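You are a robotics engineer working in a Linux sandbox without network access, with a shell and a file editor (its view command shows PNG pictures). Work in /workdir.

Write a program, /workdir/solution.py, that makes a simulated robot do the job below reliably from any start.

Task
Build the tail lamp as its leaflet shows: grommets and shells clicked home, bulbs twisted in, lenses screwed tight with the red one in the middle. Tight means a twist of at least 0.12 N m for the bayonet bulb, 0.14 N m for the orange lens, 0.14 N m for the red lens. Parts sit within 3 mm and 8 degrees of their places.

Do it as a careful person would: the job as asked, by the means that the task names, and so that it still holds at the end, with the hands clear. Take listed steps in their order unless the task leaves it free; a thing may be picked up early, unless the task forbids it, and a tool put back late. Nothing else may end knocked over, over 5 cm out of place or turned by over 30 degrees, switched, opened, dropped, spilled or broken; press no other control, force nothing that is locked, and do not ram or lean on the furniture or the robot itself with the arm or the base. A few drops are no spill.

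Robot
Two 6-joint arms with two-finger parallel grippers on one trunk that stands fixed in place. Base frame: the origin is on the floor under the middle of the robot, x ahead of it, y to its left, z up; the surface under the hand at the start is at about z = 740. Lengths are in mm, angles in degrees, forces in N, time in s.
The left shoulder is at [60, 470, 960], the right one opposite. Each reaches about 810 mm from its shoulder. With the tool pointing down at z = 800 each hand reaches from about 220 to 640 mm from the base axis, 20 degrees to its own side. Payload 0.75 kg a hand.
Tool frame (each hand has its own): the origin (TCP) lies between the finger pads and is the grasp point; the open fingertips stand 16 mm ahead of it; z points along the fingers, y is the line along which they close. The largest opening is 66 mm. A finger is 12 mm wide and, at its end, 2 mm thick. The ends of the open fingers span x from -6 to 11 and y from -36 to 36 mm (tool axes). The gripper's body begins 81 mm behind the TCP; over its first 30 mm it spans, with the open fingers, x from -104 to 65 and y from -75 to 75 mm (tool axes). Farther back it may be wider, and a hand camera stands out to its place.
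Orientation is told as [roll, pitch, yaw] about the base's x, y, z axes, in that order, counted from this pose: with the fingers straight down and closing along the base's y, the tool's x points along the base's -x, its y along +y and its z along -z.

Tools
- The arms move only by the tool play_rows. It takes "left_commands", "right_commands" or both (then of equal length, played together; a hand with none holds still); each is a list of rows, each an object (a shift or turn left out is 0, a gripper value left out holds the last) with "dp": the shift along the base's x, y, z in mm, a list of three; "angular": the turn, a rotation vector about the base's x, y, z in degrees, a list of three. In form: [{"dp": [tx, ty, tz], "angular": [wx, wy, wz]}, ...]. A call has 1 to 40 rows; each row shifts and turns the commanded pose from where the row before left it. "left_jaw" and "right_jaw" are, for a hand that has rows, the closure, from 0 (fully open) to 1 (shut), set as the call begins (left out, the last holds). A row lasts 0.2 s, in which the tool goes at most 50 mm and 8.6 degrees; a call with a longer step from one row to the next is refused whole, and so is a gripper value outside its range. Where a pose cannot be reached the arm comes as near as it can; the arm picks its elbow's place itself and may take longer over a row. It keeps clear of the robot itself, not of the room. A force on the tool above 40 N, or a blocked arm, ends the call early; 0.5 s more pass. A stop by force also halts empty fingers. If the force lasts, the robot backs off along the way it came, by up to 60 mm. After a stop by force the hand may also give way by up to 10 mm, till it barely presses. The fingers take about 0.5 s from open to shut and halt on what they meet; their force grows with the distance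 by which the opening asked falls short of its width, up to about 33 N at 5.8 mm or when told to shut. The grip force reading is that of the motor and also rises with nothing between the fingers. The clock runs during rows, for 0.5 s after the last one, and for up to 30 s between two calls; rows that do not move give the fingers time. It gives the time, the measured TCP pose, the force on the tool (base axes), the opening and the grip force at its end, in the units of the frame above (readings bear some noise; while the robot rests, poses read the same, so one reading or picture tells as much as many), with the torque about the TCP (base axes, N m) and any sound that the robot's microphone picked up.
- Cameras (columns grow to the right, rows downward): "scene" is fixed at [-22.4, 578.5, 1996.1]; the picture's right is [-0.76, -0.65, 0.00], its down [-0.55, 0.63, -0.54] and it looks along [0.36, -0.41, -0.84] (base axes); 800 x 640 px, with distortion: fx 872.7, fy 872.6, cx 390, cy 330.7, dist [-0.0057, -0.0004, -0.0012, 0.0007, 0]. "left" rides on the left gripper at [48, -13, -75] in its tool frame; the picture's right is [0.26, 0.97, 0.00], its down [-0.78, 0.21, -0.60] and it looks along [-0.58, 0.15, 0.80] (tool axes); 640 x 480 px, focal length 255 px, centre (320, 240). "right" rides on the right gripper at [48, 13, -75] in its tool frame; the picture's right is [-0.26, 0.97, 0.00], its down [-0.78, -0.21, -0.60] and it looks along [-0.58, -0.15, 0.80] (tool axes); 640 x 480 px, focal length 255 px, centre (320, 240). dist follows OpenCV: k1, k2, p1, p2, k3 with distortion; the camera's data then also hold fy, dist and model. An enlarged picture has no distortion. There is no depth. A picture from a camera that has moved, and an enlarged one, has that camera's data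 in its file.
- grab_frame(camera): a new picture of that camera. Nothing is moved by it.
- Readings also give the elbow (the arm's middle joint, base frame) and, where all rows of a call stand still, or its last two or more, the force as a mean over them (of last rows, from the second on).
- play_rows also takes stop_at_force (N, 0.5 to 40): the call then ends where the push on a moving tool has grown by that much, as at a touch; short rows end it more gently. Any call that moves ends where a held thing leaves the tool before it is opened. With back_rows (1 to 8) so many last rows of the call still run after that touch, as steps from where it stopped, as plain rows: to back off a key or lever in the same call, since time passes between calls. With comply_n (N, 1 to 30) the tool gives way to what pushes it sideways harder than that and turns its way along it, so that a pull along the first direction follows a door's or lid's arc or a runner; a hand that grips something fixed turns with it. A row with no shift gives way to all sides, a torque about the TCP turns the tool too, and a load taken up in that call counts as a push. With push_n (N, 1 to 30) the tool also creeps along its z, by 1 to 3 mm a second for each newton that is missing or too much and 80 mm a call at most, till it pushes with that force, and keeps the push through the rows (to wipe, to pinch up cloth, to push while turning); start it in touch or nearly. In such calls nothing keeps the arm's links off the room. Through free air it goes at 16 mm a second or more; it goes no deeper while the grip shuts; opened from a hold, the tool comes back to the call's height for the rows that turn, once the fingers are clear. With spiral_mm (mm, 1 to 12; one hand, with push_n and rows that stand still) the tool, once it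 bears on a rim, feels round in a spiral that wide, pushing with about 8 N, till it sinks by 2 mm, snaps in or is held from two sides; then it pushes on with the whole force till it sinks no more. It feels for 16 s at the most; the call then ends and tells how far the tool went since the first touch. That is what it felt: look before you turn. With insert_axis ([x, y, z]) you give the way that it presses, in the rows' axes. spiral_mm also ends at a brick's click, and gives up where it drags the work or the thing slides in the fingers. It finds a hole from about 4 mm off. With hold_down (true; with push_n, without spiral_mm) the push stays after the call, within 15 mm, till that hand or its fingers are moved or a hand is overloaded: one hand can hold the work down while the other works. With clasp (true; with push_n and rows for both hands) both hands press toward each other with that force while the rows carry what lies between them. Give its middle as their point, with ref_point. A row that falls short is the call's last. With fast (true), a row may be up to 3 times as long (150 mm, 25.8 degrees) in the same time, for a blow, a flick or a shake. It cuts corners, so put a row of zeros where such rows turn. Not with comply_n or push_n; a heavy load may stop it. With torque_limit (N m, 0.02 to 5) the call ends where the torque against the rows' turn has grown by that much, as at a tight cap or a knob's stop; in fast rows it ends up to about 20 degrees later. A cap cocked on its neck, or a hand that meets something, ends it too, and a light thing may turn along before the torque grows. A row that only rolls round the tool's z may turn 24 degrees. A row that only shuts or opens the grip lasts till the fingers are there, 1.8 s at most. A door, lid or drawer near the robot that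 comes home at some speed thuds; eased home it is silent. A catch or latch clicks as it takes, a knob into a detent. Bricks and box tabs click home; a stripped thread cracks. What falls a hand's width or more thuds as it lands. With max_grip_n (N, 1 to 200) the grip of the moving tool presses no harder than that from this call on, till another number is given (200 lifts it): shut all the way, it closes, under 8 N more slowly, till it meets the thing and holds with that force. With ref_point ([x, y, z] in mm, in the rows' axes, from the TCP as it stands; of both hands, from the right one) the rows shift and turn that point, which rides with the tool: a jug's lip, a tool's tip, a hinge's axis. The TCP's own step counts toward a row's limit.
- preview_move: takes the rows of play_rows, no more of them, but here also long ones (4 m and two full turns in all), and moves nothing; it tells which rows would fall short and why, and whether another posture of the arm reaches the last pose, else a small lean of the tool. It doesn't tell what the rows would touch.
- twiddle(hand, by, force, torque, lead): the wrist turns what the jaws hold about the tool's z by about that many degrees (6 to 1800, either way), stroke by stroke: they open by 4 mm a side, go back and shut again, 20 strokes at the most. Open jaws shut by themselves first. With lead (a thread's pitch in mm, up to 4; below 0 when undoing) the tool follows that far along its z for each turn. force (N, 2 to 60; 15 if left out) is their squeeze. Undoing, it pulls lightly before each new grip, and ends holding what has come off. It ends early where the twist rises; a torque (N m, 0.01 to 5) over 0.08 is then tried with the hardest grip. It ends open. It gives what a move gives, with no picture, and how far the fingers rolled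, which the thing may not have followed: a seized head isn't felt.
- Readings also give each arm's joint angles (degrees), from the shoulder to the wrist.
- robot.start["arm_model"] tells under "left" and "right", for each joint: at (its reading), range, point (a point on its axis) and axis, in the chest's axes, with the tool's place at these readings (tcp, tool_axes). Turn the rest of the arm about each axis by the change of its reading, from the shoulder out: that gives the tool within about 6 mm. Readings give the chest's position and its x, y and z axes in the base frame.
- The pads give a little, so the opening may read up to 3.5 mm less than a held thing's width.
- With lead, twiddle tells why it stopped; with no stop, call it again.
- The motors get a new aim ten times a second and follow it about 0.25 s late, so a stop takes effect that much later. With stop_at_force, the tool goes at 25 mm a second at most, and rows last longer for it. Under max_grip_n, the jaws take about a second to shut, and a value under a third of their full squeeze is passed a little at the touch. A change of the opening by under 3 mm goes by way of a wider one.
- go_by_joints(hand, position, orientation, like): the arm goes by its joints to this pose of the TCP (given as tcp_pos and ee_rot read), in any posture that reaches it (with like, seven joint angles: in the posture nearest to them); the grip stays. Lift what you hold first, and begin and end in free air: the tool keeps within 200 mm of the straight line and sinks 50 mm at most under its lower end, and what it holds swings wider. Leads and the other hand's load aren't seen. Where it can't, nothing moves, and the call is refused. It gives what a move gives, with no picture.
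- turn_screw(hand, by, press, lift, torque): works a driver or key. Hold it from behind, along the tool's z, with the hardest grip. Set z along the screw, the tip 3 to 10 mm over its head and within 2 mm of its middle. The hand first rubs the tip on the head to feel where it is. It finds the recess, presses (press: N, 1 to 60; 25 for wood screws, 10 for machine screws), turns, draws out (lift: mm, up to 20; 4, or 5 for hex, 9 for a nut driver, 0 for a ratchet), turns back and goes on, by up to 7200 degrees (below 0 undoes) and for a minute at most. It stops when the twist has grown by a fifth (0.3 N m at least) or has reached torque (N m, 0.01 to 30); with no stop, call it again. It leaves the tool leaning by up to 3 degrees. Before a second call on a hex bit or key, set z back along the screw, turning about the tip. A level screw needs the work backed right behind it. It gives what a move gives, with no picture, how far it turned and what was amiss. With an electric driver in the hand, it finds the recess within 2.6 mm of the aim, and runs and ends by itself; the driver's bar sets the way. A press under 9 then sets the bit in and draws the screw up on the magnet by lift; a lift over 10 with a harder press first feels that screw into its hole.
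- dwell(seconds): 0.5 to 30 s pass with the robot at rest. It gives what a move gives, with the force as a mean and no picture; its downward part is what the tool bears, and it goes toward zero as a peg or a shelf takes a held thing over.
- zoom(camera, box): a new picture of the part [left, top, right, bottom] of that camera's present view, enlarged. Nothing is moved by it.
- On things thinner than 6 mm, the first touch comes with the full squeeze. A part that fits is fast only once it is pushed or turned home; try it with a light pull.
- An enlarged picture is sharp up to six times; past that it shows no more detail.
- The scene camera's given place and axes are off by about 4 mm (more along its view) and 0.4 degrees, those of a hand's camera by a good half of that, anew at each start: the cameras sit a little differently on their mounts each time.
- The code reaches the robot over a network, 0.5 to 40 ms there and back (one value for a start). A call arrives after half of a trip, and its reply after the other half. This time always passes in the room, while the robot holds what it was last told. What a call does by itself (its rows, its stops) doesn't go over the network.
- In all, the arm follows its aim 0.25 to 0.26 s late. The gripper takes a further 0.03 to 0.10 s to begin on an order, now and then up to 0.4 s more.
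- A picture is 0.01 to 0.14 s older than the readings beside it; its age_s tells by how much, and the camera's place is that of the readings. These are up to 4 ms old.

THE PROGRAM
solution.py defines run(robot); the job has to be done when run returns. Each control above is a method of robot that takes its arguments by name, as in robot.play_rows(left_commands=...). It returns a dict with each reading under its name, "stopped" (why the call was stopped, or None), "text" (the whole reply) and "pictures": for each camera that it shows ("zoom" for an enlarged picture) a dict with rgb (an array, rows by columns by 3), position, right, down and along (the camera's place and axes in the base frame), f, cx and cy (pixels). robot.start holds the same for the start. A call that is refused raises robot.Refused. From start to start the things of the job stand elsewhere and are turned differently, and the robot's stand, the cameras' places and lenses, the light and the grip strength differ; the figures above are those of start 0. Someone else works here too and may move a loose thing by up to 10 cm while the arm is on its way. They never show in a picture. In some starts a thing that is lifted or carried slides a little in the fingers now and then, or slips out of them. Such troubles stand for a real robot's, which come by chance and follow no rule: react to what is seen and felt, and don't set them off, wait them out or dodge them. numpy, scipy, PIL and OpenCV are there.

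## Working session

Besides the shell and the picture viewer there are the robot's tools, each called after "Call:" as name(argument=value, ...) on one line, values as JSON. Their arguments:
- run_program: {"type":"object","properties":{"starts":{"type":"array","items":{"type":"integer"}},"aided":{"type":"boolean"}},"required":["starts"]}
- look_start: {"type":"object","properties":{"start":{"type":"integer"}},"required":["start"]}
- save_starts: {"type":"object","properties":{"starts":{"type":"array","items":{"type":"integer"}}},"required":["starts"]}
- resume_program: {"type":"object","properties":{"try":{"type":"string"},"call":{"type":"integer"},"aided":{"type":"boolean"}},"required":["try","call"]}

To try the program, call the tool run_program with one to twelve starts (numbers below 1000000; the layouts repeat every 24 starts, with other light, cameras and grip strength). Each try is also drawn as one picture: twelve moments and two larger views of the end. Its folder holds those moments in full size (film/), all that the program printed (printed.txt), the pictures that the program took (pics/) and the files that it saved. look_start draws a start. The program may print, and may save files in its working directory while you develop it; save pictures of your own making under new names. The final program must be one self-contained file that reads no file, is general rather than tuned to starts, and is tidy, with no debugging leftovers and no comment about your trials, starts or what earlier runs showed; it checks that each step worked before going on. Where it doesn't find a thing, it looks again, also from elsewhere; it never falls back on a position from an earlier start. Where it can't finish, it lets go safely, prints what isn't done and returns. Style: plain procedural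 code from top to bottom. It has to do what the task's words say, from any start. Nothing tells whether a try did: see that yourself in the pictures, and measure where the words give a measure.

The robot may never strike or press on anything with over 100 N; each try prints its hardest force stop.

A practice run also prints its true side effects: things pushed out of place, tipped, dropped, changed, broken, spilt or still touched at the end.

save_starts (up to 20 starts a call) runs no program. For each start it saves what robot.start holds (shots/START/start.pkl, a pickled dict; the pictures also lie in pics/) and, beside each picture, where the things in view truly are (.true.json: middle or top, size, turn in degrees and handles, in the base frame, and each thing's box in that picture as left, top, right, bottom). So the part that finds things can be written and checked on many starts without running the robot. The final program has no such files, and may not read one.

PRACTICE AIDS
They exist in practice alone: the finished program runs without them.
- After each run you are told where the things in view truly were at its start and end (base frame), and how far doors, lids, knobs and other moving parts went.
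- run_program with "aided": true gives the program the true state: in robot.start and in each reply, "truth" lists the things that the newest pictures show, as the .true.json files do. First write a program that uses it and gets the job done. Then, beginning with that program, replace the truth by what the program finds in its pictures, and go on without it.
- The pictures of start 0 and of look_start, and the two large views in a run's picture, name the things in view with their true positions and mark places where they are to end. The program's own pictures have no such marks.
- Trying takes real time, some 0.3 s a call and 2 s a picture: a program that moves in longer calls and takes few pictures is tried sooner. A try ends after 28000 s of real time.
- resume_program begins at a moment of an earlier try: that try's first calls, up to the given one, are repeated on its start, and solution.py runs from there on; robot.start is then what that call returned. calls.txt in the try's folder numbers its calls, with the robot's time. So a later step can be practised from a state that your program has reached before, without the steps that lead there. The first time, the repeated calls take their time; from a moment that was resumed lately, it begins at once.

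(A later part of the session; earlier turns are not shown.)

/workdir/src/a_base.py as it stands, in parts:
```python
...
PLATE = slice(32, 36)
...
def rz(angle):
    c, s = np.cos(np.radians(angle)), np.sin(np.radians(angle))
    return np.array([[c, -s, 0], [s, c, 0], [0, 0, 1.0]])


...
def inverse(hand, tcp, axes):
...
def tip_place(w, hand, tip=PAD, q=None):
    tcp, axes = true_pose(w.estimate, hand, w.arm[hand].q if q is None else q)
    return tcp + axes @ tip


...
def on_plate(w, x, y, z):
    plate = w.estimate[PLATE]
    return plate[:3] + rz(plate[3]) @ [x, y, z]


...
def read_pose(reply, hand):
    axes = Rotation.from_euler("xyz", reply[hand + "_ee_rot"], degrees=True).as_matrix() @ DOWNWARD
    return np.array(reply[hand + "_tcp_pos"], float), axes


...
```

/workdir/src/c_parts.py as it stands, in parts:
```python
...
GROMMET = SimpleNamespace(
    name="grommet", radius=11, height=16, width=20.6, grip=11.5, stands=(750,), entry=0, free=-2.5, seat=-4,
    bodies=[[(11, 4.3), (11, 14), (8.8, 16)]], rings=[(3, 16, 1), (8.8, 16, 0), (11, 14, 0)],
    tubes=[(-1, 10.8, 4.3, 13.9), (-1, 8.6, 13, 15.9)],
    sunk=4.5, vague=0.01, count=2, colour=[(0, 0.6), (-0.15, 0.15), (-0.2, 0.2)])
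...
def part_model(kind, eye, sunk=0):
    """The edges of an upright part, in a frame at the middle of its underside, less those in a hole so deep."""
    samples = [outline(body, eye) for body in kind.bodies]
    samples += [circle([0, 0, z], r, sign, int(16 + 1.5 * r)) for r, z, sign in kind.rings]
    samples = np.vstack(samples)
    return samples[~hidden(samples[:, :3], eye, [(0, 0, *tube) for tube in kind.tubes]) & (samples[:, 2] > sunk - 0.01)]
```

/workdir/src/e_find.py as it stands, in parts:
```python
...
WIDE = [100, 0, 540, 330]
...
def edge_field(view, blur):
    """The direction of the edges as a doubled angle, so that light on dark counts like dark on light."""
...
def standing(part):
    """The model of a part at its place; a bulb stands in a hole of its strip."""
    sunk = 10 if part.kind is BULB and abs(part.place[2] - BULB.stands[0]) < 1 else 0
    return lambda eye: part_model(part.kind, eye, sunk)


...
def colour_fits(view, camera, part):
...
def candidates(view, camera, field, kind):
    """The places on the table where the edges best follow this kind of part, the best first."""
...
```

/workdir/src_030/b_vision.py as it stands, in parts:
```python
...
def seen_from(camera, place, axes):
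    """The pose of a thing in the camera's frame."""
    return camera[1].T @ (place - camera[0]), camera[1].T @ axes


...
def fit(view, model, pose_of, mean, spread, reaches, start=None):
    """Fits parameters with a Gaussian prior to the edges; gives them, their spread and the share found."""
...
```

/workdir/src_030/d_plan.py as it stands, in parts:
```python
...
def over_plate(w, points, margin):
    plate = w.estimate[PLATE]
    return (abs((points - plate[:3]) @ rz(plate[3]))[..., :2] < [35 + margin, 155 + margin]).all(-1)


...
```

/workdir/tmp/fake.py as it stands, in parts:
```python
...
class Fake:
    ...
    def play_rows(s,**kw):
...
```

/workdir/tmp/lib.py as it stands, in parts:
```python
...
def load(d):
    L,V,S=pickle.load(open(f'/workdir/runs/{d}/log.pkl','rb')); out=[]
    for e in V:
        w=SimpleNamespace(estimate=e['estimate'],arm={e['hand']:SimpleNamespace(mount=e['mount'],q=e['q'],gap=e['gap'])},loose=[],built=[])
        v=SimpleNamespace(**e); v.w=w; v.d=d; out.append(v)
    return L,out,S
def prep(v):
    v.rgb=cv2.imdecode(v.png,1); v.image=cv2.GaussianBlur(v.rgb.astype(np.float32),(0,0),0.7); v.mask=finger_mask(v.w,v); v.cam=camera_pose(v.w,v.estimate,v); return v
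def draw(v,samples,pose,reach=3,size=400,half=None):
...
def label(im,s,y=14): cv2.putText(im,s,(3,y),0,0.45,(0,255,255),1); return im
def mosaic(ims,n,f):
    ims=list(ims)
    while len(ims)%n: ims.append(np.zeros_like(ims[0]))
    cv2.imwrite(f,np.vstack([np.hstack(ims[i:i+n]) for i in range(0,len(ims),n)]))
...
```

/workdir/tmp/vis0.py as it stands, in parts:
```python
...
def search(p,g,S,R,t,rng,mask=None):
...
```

```bash
cd /workdir; grep -v carried runs/033_start52/notes.txt | sed -n 14,62p | cut -c1-230; echo; grep -v carried runs/033_start49/notes.txt | awk '/STEP 27/{p=1} p' | head -24 | cut -c1-260; for d in runs/033_*; do echo $d $(grep -c "pop" $d/notes.txt) pops; grep -E "TROUBLE|LOST|thud" $d/notes.txt | head -3 | cut -c1-200; done; cat runs/033_*/notes.txt | grep carried | awk '{print $NF}' | sort -n | tail -5
```

```text
[46 93s] at part 750 [-0.3 -0.3  0.5] 1.9
[47 94s] shut 20.7 [-0.8  0.   0.2] -0.5
[50 100s] plate 0.94 tilt 2 q [39.1 50.9 56.9  1.5 69.2  0.5]
[51 100s] held grommet near [ 0.  -0.3  0.2 -1.7  0.5] 0.004 1.25 far [-0.2 -0.2  0.7 -2.   0.4] -0.001 1.26
[57 106s] held grommet near [-0.2  0.   0.2  0.4  0.1] 0.006 1.07 far [-0.4  0.   0.7  0.1  0.3] 0.002 1.08
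[59 107s]   sink [0.1 0.3 4.5] 0.2 20.7
[60 108s]   sink [0.7 1.1 4. ] 0.3 20.7
[61 109s]   sink [ 0.7 -0.4  2.7] -0.6 20.7
[62 110s]   sink [0.7 0.8 1.2] 2.0 20.7
[63 111s]   sink [-0.2  0.1 -1.3] 1.0 20.7
[66 114s] seated? grommet [ 0.1 -0.3  0.6] merit 1.46 
[66 114s] ==== STEP 1 click_home grommet -136.0
[72 120s]   sink [ 0.1 -0.3  1.9] 0.8 0.0
[73 121s]   sink [-0.   0.5  1.8] 1.5 0.0
[74 121s]   sink [0.1 0.6 1.7] 2.7 0.0
[75 122s] HEARD snap
[75 122s]   sink [0.3 0.8 0.5] 5.4 0.0
[76 124s] ==== STEP 2 put_in grommet 136.0
[78 128s] locate grommet right tilt 2 2 [ 427.8 -300.1  750.2] [-0.4  0.5  0.2] merit 1.55 
[84 134s] at part 750 [-0.1 -0.3  0.5] 1.9
[85 136s] shut 21.0 [-0.  -0.1  0.6] -1.1
[88 143s] held grommet near [ 0.5 -0.3  0.1 -1.2  0.9] 0.002 1.36 far [ 0.1 -0.2  0.8 -1.4  0.9] -0.005 1.40
[94 148s] held grommet near [-0.   0.   0.1 -0.2  0.6] 0.002 1.43 far [-0.1  0.1  0.3 -0.4  0.5] -0.000 1.44
[94 148s]   sink [ 0.2 -0.2  6.1] 1.4 21.0
[95 149s]   sink [0.9 0.7 5.3] -0.6 21.0
[96 150s]   sink [-1.  -1.8  3.6] 1.5 21.0
[97 151s]   sink [0.7 1.3 3.4] 2.6 21.0
[98 152s]   sink [-0.6 -0.3  2.7] 1.7 21.0
[99 153s]   sink [0.6 1.2 2.5] 4.2 21.0
[100 153s]   sink [0.6 1.2 2.5] 4.1 21.0
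[101 154s]   sink [0.7 1.4 2.4] 10.6 21.0
[106 168s] locate grommet left tilt 2 2 [362.3  25.5 740.1] [-7.7 -4.5  0.1] merit 0.02 
[188 336s] TROUBLE no grommet was found
[189 336s] LOST grommet [ 250.9 -487.5  933.1] []
[195 346s] over left 0 plate 0.82
[196 346s] seated? grommet [-4.8  8.1  2. ] merit 0.34 
[277 521s] TROUBLE no grommet was found
[278 521s] LOST grommet [ 620.8 -487.5  930.6] []
[284 534s] over left 0 plate 0.80
[285 534s] seated? grommet [-5.1  5.5 -0.5] merit 0.27 
[366 705s] TROUBLE no grommet was found
[367 705s] LOST grommet [ 620.9 -488.   930.6] []
[373 718s] over left 0 plate 0.80
[374 718s] seated? grommet [-5.   5.4 -0.4] merit 0.25 
[455 896s] TROUBLE no grommet was found

[714 915s] ==== STEP 27 put_in orange lens -82.0
[716 919s] locate orange lens right tilt 44 44 [ 730.8 -190.3  741.2] [-0.9 -1.   1.2] merit 1.88 TRUE [732.0, -186.0, 774.0] tilt 0
[721 925s] at part 740.0 [-0.6 -0.  -0. ] 1.1
[722 926s] shut 55.9 [1.1 0.1 1.2] 0.3
[724 931s] STOPPED stopped in row 9 (right hand): the held thing left the tool; the commanded pose is now the measured one
[724 931s] TROUBLE stopped in row 9 (right hand): the held thing left the tool; the commanded pose is now the measured one
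[725 931s] LOST orange lens [ 700.9 -168.9  900.1] [('orange lens', [725.0, -235.0, 768.0], 90, 4.0), ('red lens', [495.0, 25.0, 804.0], 0, -75.0)]
[730 938s] over right 4 plate 0.97
[731 938s] seated? orange lens [-8.8  6.6  0.3] merit 0.58 TRUE [725.0, -235.0, 768.0] tilt 90
[812 1102s] TROUBLE no orange lens was found
[813 1102s] LOST orange lens [620.2 488.4 922.6] [('orange lens', [725.0, -235.0, 768.0], 90, 4.0), ('red lens', [495.0, 25.0, 804.0], 0, -75.0)]
[819 1115s] over right 4 plate 0.97
[820 1115s] seated? orange lens [-8.7  5.9  0.8] merit 0.41 TRUE [725.0, -235.0, 768.0] tilt 90
[901 1280s] TROUBLE no orange lens was found
[902 1280s] LOST orange lens [621.9 489.1 929.8] [('orange lens', [725.0, -235.0, 768.0], 90, 4.0), ('red lens', [495.0, 25.0, 804.0], 0, -75.0)]
[908 1293s] over right 4 plate 0.97
[909 1293s] seated? orange lens [-8.9  6.5 -0.4] merit 0.52 TRUE [725.0, -235.0, 768.0] tilt 90
[990 1457s] TROUBLE no orange lens was found
runs/033_start25 0 pops
runs/033_start37 2 pops
[187 278s] TROUBLE the spring is not in its place
[188 278s] LOST spring [492.   27.5 802. ] [('coil spring', [373.0, 340.0, 755.0], 0, -56.0), ('coil spring', [495.0, -57.0, 777.0], 0, -71.0), ('coil spring', [496.0, 24.0, 779.0], 17, 23.0)]
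[682 915s] TROUBLE a shell came loose under the lens
runs/033_start45 1 pops
runs/033_start46 1 pops
runs/033_start48 1 pops
runs/033_start49 0 pops
[724 931s] TROUBLE stopped in row 9 (right hand): the held thing left the tool; the commanded pose is now the measured one
[725 931s] LOST orange lens [ 700.9 -168.9  900.1] [('orange lens', [725.0, -235.0, 768.0], 90, 4.0), ('red lens', [495.0, 25.0, 804.0], 0, -75.0)]
[812 1102s] TROUBLE no orange lens was found
runs/033_start50 1 pops
runs/033_start51 0 pops
runs/033_start52 0 pops
[188 336s] TROUBLE no grommet was found
[189 336s] LOST grommet [ 250.9 -487.5  933.1] []
[277 521s] TROUBLE no grommet was found
runs/033_start53 0 pops
runs/033_start54 0 pops
[470 616s] TROUBLE stopped in row 6 (right hand): the arm was blocked; the commanded pose is now the measured one
runs/033_start55 0 pops
8.7
9.2
9.3
9.4
9.8
```

```bash
cd /workdir/tmp && python3 - <<'E'
exec(open('/workdir/tmp/lib.py').read())
L,V,S=load('033_start52'); ims=[]
for v in V:
    if v.n in (88,94,106,107) or (108<v.n<125):
        prep(v); ims.append(label(cv2.resize((255*(v.rgb[...,::-1]/255.)**0.7).astype(np.uint8),(400,300)),'%d %s'%(v.n,v.caller[-3])))
mosaic(ims[:8],4,'a.png')
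for n,name,kw,r in L:
    if 94<n<106: print(n,name,kw,r.get('right_tcp_pos'),r.get('right_contact_force'),r.get('right_finger_gap'),r.get('heard'))
for v in V:
    g=[(t['centre'],t['tilt']) for t in v.truth if 'grom' in t['name']]
    if g: print(v.n,g)
E
cd ..; grep -v carried runs/033_start54/notes.txt | grep -B14 -A12 "arm was blocked" | cut -c1-200 | head -40; ls runs/033_start52/film
```

```text
95 play_rows {'right_commands': 2} [367.3, 36.7, 768.1] [0.6, 1.2, -0.6] 21.0 None
96 play_rows {'right_commands': 1} [365.6, 34.5, 766.3] [-5.0, -8.0, 1.5] 21.0 None
97 play_rows {'right_commands': 1} [367.2, 37.3, 766.2] [-0.1, -0.9, 2.6] 21.0 None
98 play_rows {'right_commands': 1} [366.0, 35.9, 765.4] [-3.7, -7.0, 1.7] 21.0 None
99 play_rows {'right_commands': 2} [367.1, 37.3, 765.3] [-0.3, -1.0, 4.2] 21.0 None
100 play_rows {'right_commands': 1} [367.1, 37.3, 765.3] [-3.6, -6.6, 4.1] 21.0 None
101 play_rows {'right_commands': 1} [367.2, 37.5, 765.2] [3.6, 3.3, 10.6] 21.0 None
102 play_rows {'right_commands': 3, 'right_jaw': 0.48484848484848486} [366.6, 36.3, 765.2] [1.7, 0.7, -1.5] 33.5 None
103 play_rows {'right_commands': 7} [366.7, 35.0, 788.5] [1.2, 2.1, -1.7] 33.5 None
104 play_rows {'right_commands': 27} [303.7, -414.7, 944.4] [3.6, 0.1, -0.1] 33.5 None
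105 play_rows {'left_commands': 22, 'left_jaw': 0.0} [302.6, -415.2, 944.4] [2.6, 0.9, 0.0] 33.5 None
[444 581s] at part 740.0 [ 0.3 -0.9 -1.3] 1.8
[445 583s] shut 42.1 [ 0.7 -0.5 -1.1] 0.2
[449 591s] plate 0.92 tilt 26 q [50.5 57.5 41.1 -5.9 57.3  0.4]
[450 591s] held reflector near [-0.1 -0.3  1.1 -0.6 -1.2] 0.001 1.08 far [-0.2 -0.2  1.2 -0.7 -1.3] -0.000 1.11
[454 595s] held reflector near [-0.1 -0.1 -0.2  0.7  0.1] -0.001 0.97 far [ 0.3 -0.1 -0.4  0.2 -0.2] 0.003 0.98
[454 595s]   sink [-0.  -0.5  7.8] 1.6 42.4
[455 596s]   sink [ 0.1 -0.8  4.8] 0.0 42.4
[456 597s]   sink [-0.  -0.9  0.9] 1.3 42.4
[457 597s]   sink [ 0.2 -1.2 -1.2] 1.6 42.4
[460 600s] seated? reflector [-0.4 -0.1  0.7] merit 1.49 TRUE [495.0, 25.0, 800.0] tilt 0
[460 600s] ==== STEP 18 put_in reflector -82.0
[462 605s] locate reflector right tilt 11 11 [ 539.2 -141.3  741. ] [ 0.5 -0.7  1. ] merit 1.40 TRUE [536.0, -145.0, 747.0] tilt 0
[467 611s] at part 740.0 [0.3 0.5 0.6] 1.8
[468 612s] shut 40.8 [1.5 1.  0.9] 1.4
[470 616s] STOPPED stopped in row 6 (right hand): the arm was blocked; the commanded pose is now the measured one
[470 616s] TROUBLE stopped in row 6 (right hand): the arm was blocked; the commanded pose is now the measured one
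[474 625s] held reflector near [ 1.2 -0.4  0.7 -1.1  0.8] -0.001 0.76 far [ 1.1 -0.3 -0.3 -9.5  0.7] -0.002 1.19
[487 636s] held reflector near [ 0.1 -0.1 -0.3 -0.2  0.1] -0.002 1.24 far [ 0.2 -0.2 -0.5 -0.5 -0.5] -0.001 1.26
[496 642s]   sink [-0.5  0.6  3.4] -1.4 40.8
[497 643s]   sink [-0.4  0.8  3.4] 0.8 40.8
[498 644s]   sink [0.4 0.4 3.1] 1.3 40.8
[499 645s]   sink [1.2 0.6 2.6] 3.2 40.8
[500 646s]   sink [1.2 0.8 2.6] 4.3 40.8
[501 647s]   sink [1.4 1.1 2.4] 5.0 40.8
[502 647s]   sink [1.2 1.2 1. ] 7.7 40.8
[506 653s] locate reflector right tilt 11 11 [370.6  32.4 738.4] [ 0.6  2.4 -1.6] merit 1.40 TRUE [369.0, 28.0, 747.0] tilt 0
[511 659s] at part 740.0 [-0.8 -0.3  0.3] 1.5
[512 661s] shut 40.7 [-0.9  0.3  0.2] 0.3
00_0s.png
01_43s.png
02_72s.png
03_112s.png
04_145s.png
05_208s.png
06_263s.png
07_373s.png
08_471s.png
09_656s.png
10_772s.png
11_901s.png
```

View /workdir/tmp/a.png

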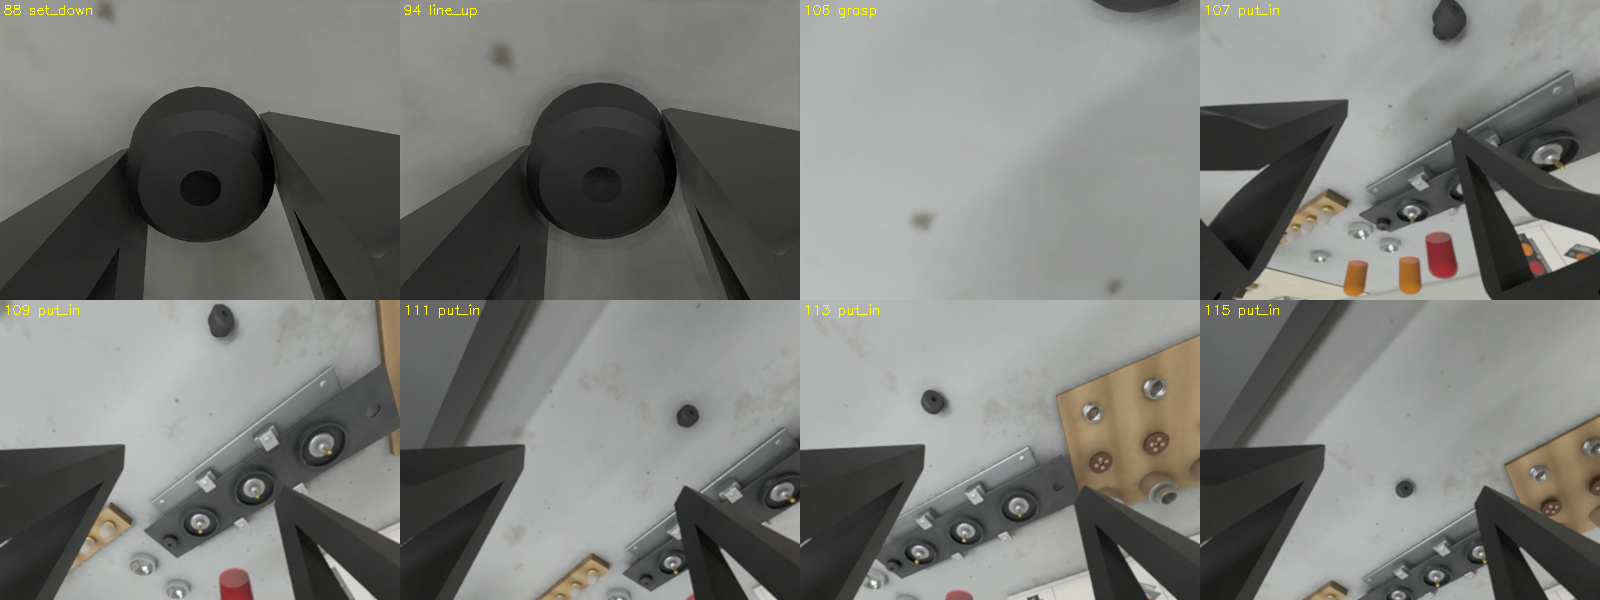

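```bash
cd /workdir/tmp && python3 - <<'E'
exec(open('/workdir/tmp/lib.py').read())
L,V,S=load('033_start54'); ims=[]
for v in V:
    if v.n in (462,463,471,474):
        prep(v); ims.append(label(cv2.resize((255*(v.rgb[...,::-1]/255.)**0.7).astype(np.uint8),(480,360)),'%d %s'%(v.n,v.caller[-3])))
        if v.n==463: print([(n,p.round()) for n,p in v.loose])
mosaic(ims[:8],3,'a.png')
for n,name,kw,r in L:
    if 466<n<474 and 'right_tcp_pos' in r: print(n,name,kw,r.get('right_tcp_pos'),r['right_joint angles'],r.get('right_contact_force'),r.get('right_finger_gap'),r.get('heard'))
import re
for d in sorted(glob.glob('/workdir/runs/033*')+glob.glob('/workdir/runs/030*')):
    t=[l for l in open(d+'/notes.txt') if 'carried' not in l]
    for i,l in enumerate(t):
        if 'locate grommet left' in l and 'sink' in t[i-1]:
            print(d[-2:],' | '.join(re.sub(r'.*sink \[.*?(\S+) *\] (\S+) .*\n',r'\1 \2',x) for x in t[i-4:i] if 'sink' in x),'  ->',re.sub(r'.*\] \[','[',l.strip())[:40])
E
```

```text
[('red lens', array([ 621., -163.,  740.])), ('orange lens', array([ 702., -317.,  740.])), ('bulb', array([ 446., -227.,  744.])), ('bulb', array([ 476., -141.,  744.])), ('bulb', array([ 461., -184.,  744.])), ('orange lens', array([ 725., -218.,  740.])), ('reflector', array([ 539., -141.,  740.]))]
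467 play_rows {'right_commands': 1} [541.0, -142.2, 761.9] [39.0, 58.1, 0.0, 54.0, -15.5, 64.0, 56.9] [-4.7, -4.5, 1.8] 55.3 None
468 play_rows {'right_commands': 5, 'right_jaw': 1.0, 'max_grip_n': 25} [542.1, -141.7, 762.2] [39.0, 58.1, 0.0, 53.9, -15.5, 63.8, 57.1] [-0.7, -0.4, 1.4] 40.8 None
469 play_rows {'right_commands': 8} [538.6, -143.2, 770.0] [39.0, 57.3, 0.0, 53.9, -15.0, 65.6, 56.8] [6.1, 4.9, -10.1] 40.8 None
470 play_rows {'right_commands': 18} [529.6, -153.3, 780.6] [38.8, 57.1, 0.0, 52.0, -14.5, 72.4, 54.5] [-1.8, 0.1, 3.4] 40.7 None
471 play_rows {'right_commands': 16} [529.0, -157.4, 886.5] [37.6, 46.4, 0.0, 51.4, -11.2, 80.4, 51.8] [0.2, 1.6, -3.1] 40.8 None
472 go_by_joints {'hand': 'right', 'position': [531.8064212850782, -155.22826442624938, 901.9195555256639], 'orientation': [-4.271052814793581, -10.885402105261942, -12.339874483450956], 'like': [37.58791195900592, 45.16456074595476, 0.0, 50.91485087689911, -11.233515794395327, 80.35213735697326, 51.877438908282336]} [529.2, -157.5, 887.6] [37.5, 46.4, 0.0, 51.3, -11.2, 80.5, 51.8] [1.8, 2.4, -0.1] 40.8 None
473 play_rows {'right_commands': 20} [369.8, 30.1, 788.0] [59.9, 53.1, 0.0, 58.2, -5.7, 59.5, 0.5] [0.6, 1.2, 2.5] 40.8 None
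25 2. 2.0 | 1.7 3.7 | 1.6 4.9 | 1.5 10.3   -> [-1.4 -0.4  0.7] merit 1.85
29 5.3 0.4 | 3.7 1.7 | 2.7 5.3 | 2.5 9.0   -> [ 0.9 -2.   0.2] merit 1.86
34 2.2 1.2 | 1.2 1.2 | 0.8 2.9 | 0.5 5.8   -> [ 0.9 -0.3  0. ] merit 1.86
35 4.2 4.6 | 4.3 4.4 | 4.3 5.7 | 4.2 9.5   -> [ 0.2 -0.9  0.2] merit 1.88
36 3.8 1.2 | 2.1 0.9 | 1.7 4.7 | 1.7 7.4   -> [-0.2  0.   0.4] merit 1.87
38 3.2 0.8 | 3.4 4.2 | 3.4 7.1   -> [ 0.5 -1.7  0.1] merit 1.87
40 4.5 2.1 | 1.8 2.3 | 1.7 5.1 | 1.7 7.6   -> [ 0.7 -0.6  0.2] merit 1.85
41 1.3 5.4 | 1.4 4.2 | 1.4 5.9 | 1.3 6.6   -> [-0.3 -0.5 -0.3] merit 1.87
42 3.6 1.0 | 1.8 3.3 | 1.8 3.9 | 1.8 6.5   -> [ 0.4 -1.3  0.3] merit 1.86
44 1.4 1.5 | 1.4 4.3 | 1.4 5.8 | 1.1 7.4   -> [ 1.8 -1.6  0.3] merit 1.85
46 4.8 7.5   -> [-0.5 -2.9  0.2] merit 1.85
25 7. 1.7 | 3.8 1.2 | 2.3 2.9 | 2.3 10.3   -> [-1.1 -0.5  1.4] merit 1.55
37 5.1 0.3 | 4. 0.6 | 3.5 5.8 | 3.3 9.8   -> [0.9 0.3 1. ] merit 1.51
45 5.2 1.3 | 2.9 2.5 | 2.9 4.9 | 2.8 8.3   -> [-0.6 -0.3  0.6] merit 1.55
46 5.5 0.6 | 5. 0.9 | 3.7 4.3 | 3.8 6.5   -> [-0.5  0.1  1.4] merit 1.57
48 4.3 0.8 | 3.7 -0.2 | 3.6 4.0 | 3.5 9.1   -> [ 0.8 -0.3  1.5] merit 1.51
49 2.4 0.8 | 2.3 2.4 | 2.2 5.7 | 2.1 7.5   -> [-1.2  0.2  1. ] merit 1.51
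50 4.2 1.3 | 3.3 0.8 | 2.6 3.2 | 2.6 6.6   -> [ 0.3 -1.1  0.3] merit 1.58
51 2.4 1.0 | 1.7 4.4 | 1.7 4.0 | 1.6 6.4   -> [0.8 0.9 2.1] merit 1.55
52 2.7 1.7 | 2.5 4.2 | 2.5 4.1 | 2.4 10.6   -> [-7.7 -4.5  0.1] merit 0.02
53 4.1 1.0 | 3.3 3.1 | 3.2 4.9 | 3.1 8.5   -> [ 0.4 -1.   0.4] merit 1.54
54 5.9 1.0 | 4.9 1.5 | 2.6 2.2 | 1.1 10.6   -> [0.3 0.1 1. ] merit 1.54
55 4.6 0.6 | 2.5 1.6 | 2.4 5.0 | 2.3 7.9   -> [0.4 0.2 1.6] merit 1.58
```

View /workdir/tmp/a.png

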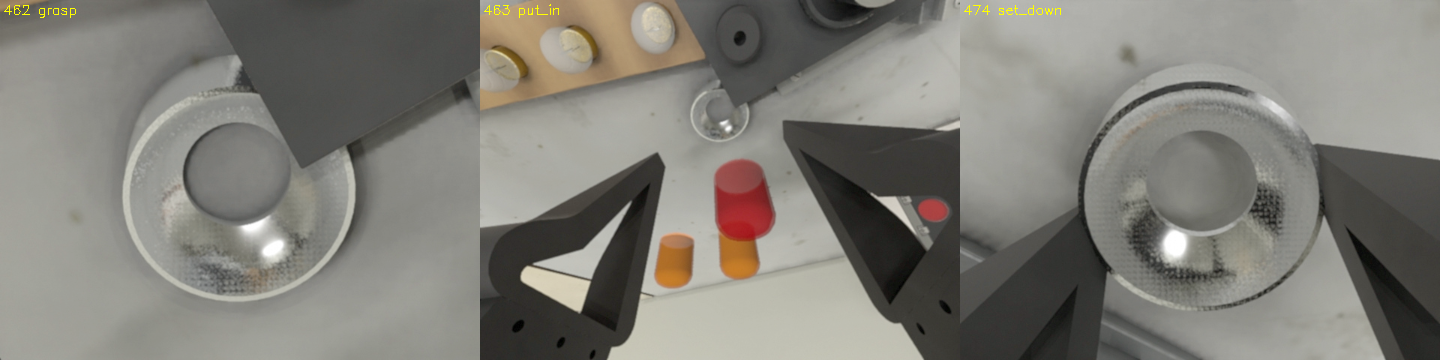

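```bash
cd /workdir && for d in runs/033_*; do grep -v carried $d/notes.txt > tmp/n.txt; grep -n -E "HEARD.*pop" tmp/n.txt | while IFS=: read n rest; do echo "== $d $(awk -v n=$n 'NR<=n && /==== STEP/{s=$0} END{print s}' tmp/n.txt)"; sed -n "$((n-4)),$((n+1))p" tmp/n.txt | cut -c1-170; done; done; grep -h "seated? spring" runs/033_start37/notes.txt; grep -H " held " runs/033*/notes.txt | python3 -c "
import sys,re,collections,numpy as np
for l in sys.stdin:
    m=re.search(r'held (.*?) near \[(.*?)\] (\S+) (\S+) far \[(.*?)\] (\S+) (\S+)',l)
    if float(m[7])>float(m[4])+0.15 or max(float(m[4]),float(m[7]))<0.95: print(l[14:16],l[27:190].strip())
"
```

```text
== runs/033_start37 [416 540s] ==== STEP 16 put_in reflector 82.0
[439 574s] held reflector near [ 0.3 -0.  -0.1  0.  -0.1] 0.001 1.19 far [-0.3  0.   0.2  0.  -0.4] -0.002 1.17
[439 574s]   sink [-0.2  0.3  5. ] 0.4 42.3
[440 575s]   sink [-0.6  0.6  3.8] 1.9 42.3
[441 576s]   sink [-0.1  1.7  4.1] 1.6 42.3
[442 576s] HEARD pop
[442 576s]   sink [-1.3 -0.5 -1.7] 0.9 42.3
== runs/033_start37 [660 885s] ==== STEP 25 put_in orange lens 82.0
[666 895s] at part 740.0 [-0.1  0.1 -0.1] 1.5
[667 897s] shut 55.6 [ 0.2 -0.1  0. ] 0.5
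[670 904s] plate 0.94 tilt 44 q [ 50.9  57.8  42.7  13.8  37.5 -18.2]
[671 904s] held orange lens near [-0.  -0.1 -0.1  1.   1.6] -0.002 1.60 far [ 0.6 -0.1 -0.4  1.6  1.8] 0.002 1.61
[672 907s] HEARD pop
[676 910s] held orange lens near [ 0.1  0.1 -0.1  0.1  0.2] -0.001 1.61 far [ 0.6  0.1 -0.4  0.5  0.2] 0.003 1.63
== runs/033_start45 [409 510s] ==== STEP 16 put_in reflector 82.0
[433 544s]   sink [-0.4 -0.4  4.8] 1.6 41.4
[434 545s]   sink [-0.2  0.1  4.4] 1.2 41.4
[435 546s]   sink [0.4 0.8 3.2] 2.6 41.4
[436 547s]   sink [0.9 0.4 1.6] 1.4 41.4
[437 548s] HEARD pop
[437 548s]   sink [-0.5 -0.3 -1.6] 1.4 41.4
== runs/033_start46 [415 550s] ==== STEP 17 put_in reflector 0.0
[432 574s]   sink [-0.  -0.1  6.5] 1.3 42.1
[433 575s]   sink [ 0.3 -0.9  5.2] 1.6 42.1
[434 576s]   sink [ 0.5 -0.5  2.9] 1.2 42.1
[435 576s]   sink [ 0.5 -0.1  2.4] 3.3 42.1
[436 578s] HEARD pop
[436 578s]   sink [-0.6 -0.6 -3.3] 0.6 42.1
== runs/033_start48 [634 839s] ==== STEP 23 tighten bulb 0.0
[632 836s]   turn 96 [-0.8  1.5 -1.8] 1.2 22.9 0.2
[634 839s] ==== STEP 23 tighten bulb 0.0
[636 844s] over left 17 plate 0.93
[641 851s]  shut [-0.3 -0.1  4.2] 17.4 -1.8 23.2
[642 852s] HEARD pop
[642 852s]   turn 10 [-1.9  1.  -4.5] -0.7 22.8 0.0
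== runs/033_start50 [469 592s] ==== STEP 18 put_in reflector -82.0
[489 616s]   sink [-0.5  0.1  4.6] 0.0 41.4
[490 617s]   sink [0.1 1.  3.2] 1.1 41.4
[491 618s]   sink [1.2 0.9 2.8] 0.4 41.4
[492 618s]   sink [1.2 0.8 2.6] 1.3 41.4
[493 619s] HEARD pop
[493 619s]   sink [-0.3 -0.6  0.3] 1.0 41.4
[162 246s] seated? spring [ 1.2 -0.7 -0.2] merit 1.30 TRUE [495.0, -57.0, 777.0] tilt 0
[187 278s] seated? spring [ 4.2 -3.5 -0.7] merit 1.32 TRUE [496.0, 24.0, 779.0] tilt 17
[194 284s] seated? spring [ 2.6 -2.5  0.4] merit 1.35 TRUE [496.0, 24.0, 779.0] tilt 17
[222 317s] seated? spring [-0.3 -0.3  0.7] merit 1.74 TRUE [495.0, 107.0, 777.0] tilt 0
25 [592 699s] held bulb near [ 0.3 -0.   0.1 -0.6 -1.8] 0.008 0.96 far [ 0.9 -0.1 -0.3 -7.5  0.3] 0.007 1.18
37 [151 235s] held spring near [0.1 0.  0.1 0.  0. ] -0.014 1.03 far [ 0.5  0.1 -0.1 -4.  -0. ] 0.008 1.33
37 [538 704s] held bulb near [ 0.1  0.2 -0.1  0.4  0.7] -0.005 0.92 far [ 0.9  0.1 -1.4 -2.4 -0.7] 0.011 0.88
46 [553 721s] held bulb near [ 0.5 -0.2  0.1  0.4 -1.6] -0.006 0.93 far [-0.3 -0.   0.5 -7.   0.8] 0.006 1.23
48 [530 703s] held bulb near [ 2.4  0.4  1.3 -0.4  0.6] 0.004 0.62 far [ 2.6  0.4  3.9 -0.2  0.4] -0.004 1.30
49 [523 649s] held bulb near [ 0.8 -0.2 -0.1 -1.2 -0.4] 0.000 0.94 far [  0.5  -0.    0.1 -10.7   1.1] 0.003 1.10Traceback (most recent call last):
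  File "<string>", line 5, in <module>
    if float(m[7])>float(m[4])+0.15 or max(float(m[4]),float(m[7]))<0.95: print(l[14:16],l[27:190].strip())
             ~^^^
TypeError: 'NoneType' object is not subscriptable
```

```bash
cd /workdir/tmp && cat > lens1.py <<'E'
from lib import *
import re
R={82:[],0:[],-82:[]}
for d in sorted(os.listdir('/workdir/runs')):
    if d[:3] not in('030','033'): continue
    L,V,S=load(d); Ld={n:r for n,name,kw,r in L}
    for v,nx in zip(V,V[1:]):
        if v.held and 'lens' in v.held[0] and v.caller[-3]=='insert' and 'sight_held' in v.caller and nx.held:
            w=v.w; w.estimate=nx.estimate; tip=nx.held[1]
            def at(n):
                while v.hand+'_tcp_pos' not in Ld[n]: n-=1
                q=inverse(v.hand,*read_pose(Ld[n],v.hand)); return (tip_place(w,v.hand,tip,q)-on_plate(w,0,0,0))@rz(w.estimate[PLATE][3])
            a,b=at(v.n),at(v.n+1); y=min(R,key=lambda y:abs(y-a[1])); R[y].append(np.r_[a-[0,y,0],b-[0,y,0]])
            if Ld[v.n+1].get('heard'): print(d,R[y][-1])
for y,r in R.items():
    r=np.array(r); print(y,len(r),'mean',r.mean(0),'sd',r.std(0),'start',np.percentile(np.hypot(r[:,0],r[:,1]),[50,90,100]),'end',np.percentile(np.hypot(r[:,3],r[:,4]),[50,90,100]))
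E
python3 lens1.py
```

```text
033_start37 [-3.14 -2.2  49.79 -2.14 -2.84 11.87]
82 23 mean [-2.28  0.2  52.04 -0.77 -0.67 14.95] sd [2.18 1.87 2.3  1.21 1.26 2.49] start [ 2.48  4.56 10.88] end [1.6  3.27 3.88]
0 20 mean [-1.52  1.22 53.46 -0.73 -0.35 15.77] sd [1.3  1.5  2.29 1.53 1.21 2.14] start [2.43 3.55 5.  ] end [1.9  2.85 4.09]
-82 19 mean [-1.3   1.28 52.02 -0.49 -0.38 15.8 ] sd [1.39 1.47 2.81 1.19 0.89 2.1 ] start [2.01 4.14 4.69] end [1.29 2.01 3.75]
```

```bash
cd /workdir && cat > solution.py <<'E'
def run(robot):
    robot.zoom(camera="right", box=[160, 60, 480, 300])
    robot.play_rows(right_commands=[{"dp": [0, 0, 12]}, {"dp": [0, 0, 12]}])
    robot.zoom(camera="right", box=[160, 60, 480, 300])
    robot.dwell(seconds=5)
    robot.zoom(camera="right", box=[160, 60, 480, 300])
E
grep -A6 "locate grommet left" runs/024_start5/notes.txt | head -9 | cut -c1-160
```

```text
[101 162s] locate grommet left tilt 2 [370.   29.6 739.9] [-0.  -0.4 -0.1] merit 1.82 
[108 170s] at part True [-0.7 -0.   0.5] 1.1
[109 172s] shut 0.4 [0.4 1.9 0.4] -0.8
[113 177s] locate grommet left tilt 2 [364.4  31.  740. ] [-5.6  1.4  0. ] merit 0.00 
[122 202s] locate grommet left tilt 2 [392.1 123.7 744. ] [ 1.7  5.5 -6. ] merit 1.39 
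[126 208s] at part True [-0.2  0.2  0.7] 1.3
[127 209s] shut 20.6 [-0.3  0.5  0.1] -0.1
[130 214s] plate 0.96 [-0.1  0.1 -0.3] tilt 2.0 q [35.2 44.6 69.8 -0.2 62.9  0.6]
[131 214s] held grommet [ 0.4  0.4 12.8  0.9 -0.4] change [-2.7  0.4  0.6 -1.1 -0.4] merit 1.46
```

Call:
resume_program(try="033_start52", call=102)

```text
start 52: the program ran to its end; ended at 162 s after 5 calls; force stops 0; side effects: none; picture: runs/034_start52/film.png
truly, at the start (base frame, mm): coil spring middle [454.0, 342.0, 755.0], turned -98.0 degrees; brown rivet disc middle [512.0, 334.0, 759.0], turned -98.0 degrees; chrome reflector middle [604.0, -199.0, 747.0], turned -108.0 degrees; coil spring middle [446.0, 283.0, 755.0], turned -28.0 degrees; brown rivet disc middle [503.0, 275.0, 759.0], turned -73.0 degrees; chrome reflector middle [518.0, -198.0, 747.0], turned -81.0 degrees; coil spring middle [437.0, 224.0, 755.0], turned 42.0 degrees; brown rivet disc middle [495.0, 215.0, 759.0], turned -48.0 degrees; chrome reflector middle [548.0, -381.0, 747.0], turned -77.0 degrees; holder shell middle [569.0, 326.0, 767.0], turned -98.0 degrees; bayonet bulb middle [427.0, -163.0, 762.0], turned -90.0 degrees; orange lens middle [719.0, -231.0, 774.0], turned -68.0 degrees; holder shell middle [561.0, 267.0, 767.0], turned -98.0 degrees; bayonet bulb middle [427.0, -208.0, 762.0], turned -90.0 degrees; red lens middle [651.0, -103.0, 774.0], turned -120.0 degrees; holder shell middle [552.0, 207.0, 767.0], turned -98.0 degrees
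truly, at the end (base frame, mm): coil spring middle [454.0, 342.0, 755.0], turned -98.0 degrees; brown rivet disc middle [512.0, 334.0, 759.0], turned -98.0 degrees; chrome reflector middle [604.0, -199.0, 747.0], turned -108.0 degrees; coil spring middle [446.0, 283.0, 755.0], turned -28.0 degrees; brown rivet disc middle [503.0, 275.0, 759.0], turned -73.0 degrees; chrome reflector middle [518.0, -198.0, 747.0], turned -81.0 degrees; coil spring middle [437.0, 224.0, 755.0], turned 42.0 degrees; brown rivet disc middle [495.0, 215.0, 759.0], turned -48.0 degrees; chrome reflector middle [548.0, -381.0, 747.0], turned -77.0 degrees; holder shell middle [569.0, 326.0, 767.0], turned -98.0 degrees; bayonet bulb middle [427.0, -164.0, 762.0], turned -90.0 degrees; orange lens middle [719.0, -231.0, 774.0], turned -68.0 degrees; holder shell middle [561.0, 267.0, 767.0], turned -98.0 degrees; bayonet bulb middle [427.0, -209.0, 762.0], turned -90.0 degrees; red lens middle [651.0, -103.0, 774.0], turned -120.0 degrees; holder shell middle [552.0, 207.0, 767.0], turned -98.0 degrees
```

```bash
cd /workdir && python3 - <<'E'
import cv2,glob,numpy as np
f=sorted(glob.glob('runs/034_start52/pics/*zoom*.png'))[-3:]; print(f)
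cv2.imwrite('tmp/a.png',np.hstack([cv2.resize(cv2.imread(x),(480,360)) for x in f]))
E
```

```text
['runs/034_start52/pics/125_zoom.png', 'runs/034_start52/pics/127_zoom.png', 'runs/034_start52/pics/130_zoom.png']
```

View /workdir/tmp/a.png

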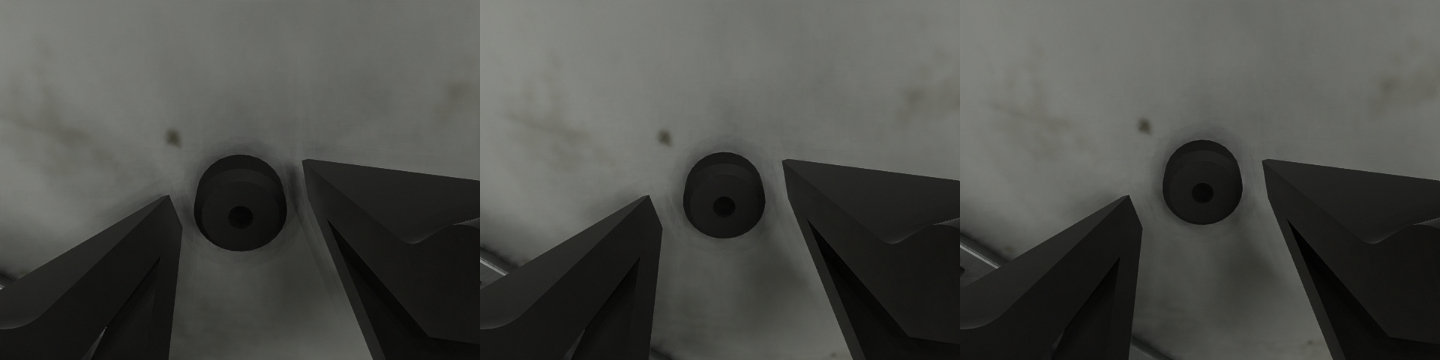

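```bash
cd /workdir/tmp && cat > gr5.py <<'E'
from lib import *
OLD=SimpleNamespace(**vars(GROMMET)); OLD.rings=[(3,16,1)]; OLD.tubes=[]
L,V,S=load('033_start52'); ims=[]
for v in V:
    if 107<=v.n<=121 or v.n<45 and v.box==WIDE and v.hand=='right':
        prep(v); field=edge_field(v,0.8)
        for name,K in (('new',GROMMET),('old',OLD)):
            for z in (750,740):
                K.stands=(z,); out=[]
                for score,part in candidates(v,v.cam,field,K)[:6]:
                    if over_plate(v.w,part.place,5) or not colour_fits(v,v.cam,part): continue
                    p,_,found=fit(v,standing(part),lambda x: seen_from(v.cam,np.r_[x,part.place[2]],np.eye(3)),part.place[:2],np.eye(2)*4,(3,2,2))
                    out.append('%s %.2f+%.2f'%(p.round(),score,found))
                    if name=='new' and z==740 and len(out)==1 and v.n>100:
                        pose=seen_from(v.cam,np.r_[p,z],np.eye(3)); ims.append(draw(v,part_model(K,-pose[1].T@pose[0]),pose,size=250,half=40))
                print(v.n,name,z,out[:3])
mosaic(ims,6,'a.png')
E
python3 gr5.py
```

```text
33 new 750 []
33 new 740 []
33 old 750 []
33 old 740 []
35 new 750 ['[ 428. -301.] 0.81+0.88', '[ 428. -346.] 0.80+0.91']
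35 new 740 ['[ 432. -301.] 0.78+0.86', '[ 432. -349.] 0.78+0.82']
35 old 750 ['[ 428. -301.] 0.89+1.00', '[ 428. -346.] 0.88+1.00']
35 old 740 ['[ 432. -349.] 0.88+1.00', '[ 432. -301.] 0.88+1.00']
37 new 750 []
37 new 740 []
37 old 750 ['[ 528. -197.] 0.42+0.33']
37 old 740 ['[ 531. -199.] 0.41+0.30']
39 new 750 []
39 new 740 []
39 old 750 ['[ 555. -383.] 0.39+0.37', '[ 555. -385.] 0.37+0.30']
39 old 740 ['[ 558. -385.] 0.39+0.33', '[ 558. -384.] 0.37+0.32']
107 new 750 ['[349.  83.] 0.41+0.19']
107 new 740 ['[351.  84.] 0.46+0.27']
107 old 750 ['[350.  84.] 0.37+0.31']
107 old 740 ['[350.  85.] 0.45+0.28']
109 new 750 ['[352.  83.] 0.62+0.34']
109 new 740 ['[352.  84.] 0.63+0.43']
109 old 750 ['[352.  84.] 0.62+0.39']
109 old 740 ['[352.  84.] 0.67+0.46']
111 new 750 ['[347.  84.] 0.64+0.40', '[344.  83.] 0.40+0.20']
111 new 740 ['[352.  84.] 0.66+0.38']
111 old 750 ['[350.  84.] 0.61+0.37']
111 old 740 ['[353.  84.] 0.66+0.37']
113 new 750 ['[350.  89.] 0.66+0.48']
113 new 740 ['[350.  86.] 0.66+0.55', '[596. 280.] 0.52+0.69', '[454. 285.] 0.47+0.41']
113 old 750 ['[350.  89.] 0.66+0.55']
113 old 740 ['[350.  86.] 0.67+0.67']
115 new 750 ['[346.  89.] 0.66+0.50', '[345.  91.] 0.56+0.52', '[346.  96.] 0.43+0.29']
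115 new 740 ['[351.  85.] 0.64+0.55']
115 old 750 ['[345.  90.] 0.64+0.53', '[345.  90.] 0.50+0.51', '[449. 285.] 0.37+0.79']
115 old 740 ['[351.  85.] 0.65+0.58', '[457. 289.] 0.38+0.81']
117 new 750 []
117 new 740 []
117 old 750 []
117 old 740 []
119 new 750 ['[573. 275.] 0.56+0.51', '[563. 211.] 0.53+0.52', '[569. 212.] 0.39+0.33']
119 new 740 ['[579. 281.] 0.55+0.53', '[570. 215.] 0.55+0.42', '[568. 213.] 0.54+0.45']
119 old 750 ['[575. 277.] 0.53+0.78', '[563. 211.] 0.48+0.61']
119 old 740 ['[579. 281.] 0.52+0.57', '[569. 215.] 0.51+0.51', '[567. 213.] 0.47+0.61']
121 new 750 ['[348.  95.] 0.62+0.32', '[573. 201.] 0.58+0.62', '[348.  96.] 0.57+0.29']
121 new 740 ['[349.  87.] 0.60+0.44', '[583. 198.] 0.57+0.64', '[594. 265.] 0.55+0.58']
121 old 750 ['[572. 202.] 0.64+0.51', '[348.  95.] 0.62+0.33', '[578. 267.] 0.58+0.53']
121 old 740 ['[349.  87.] 0.64+0.43', '[582. 199.] 0.62+0.49', '[588. 266.] 0.54+0.51']
```

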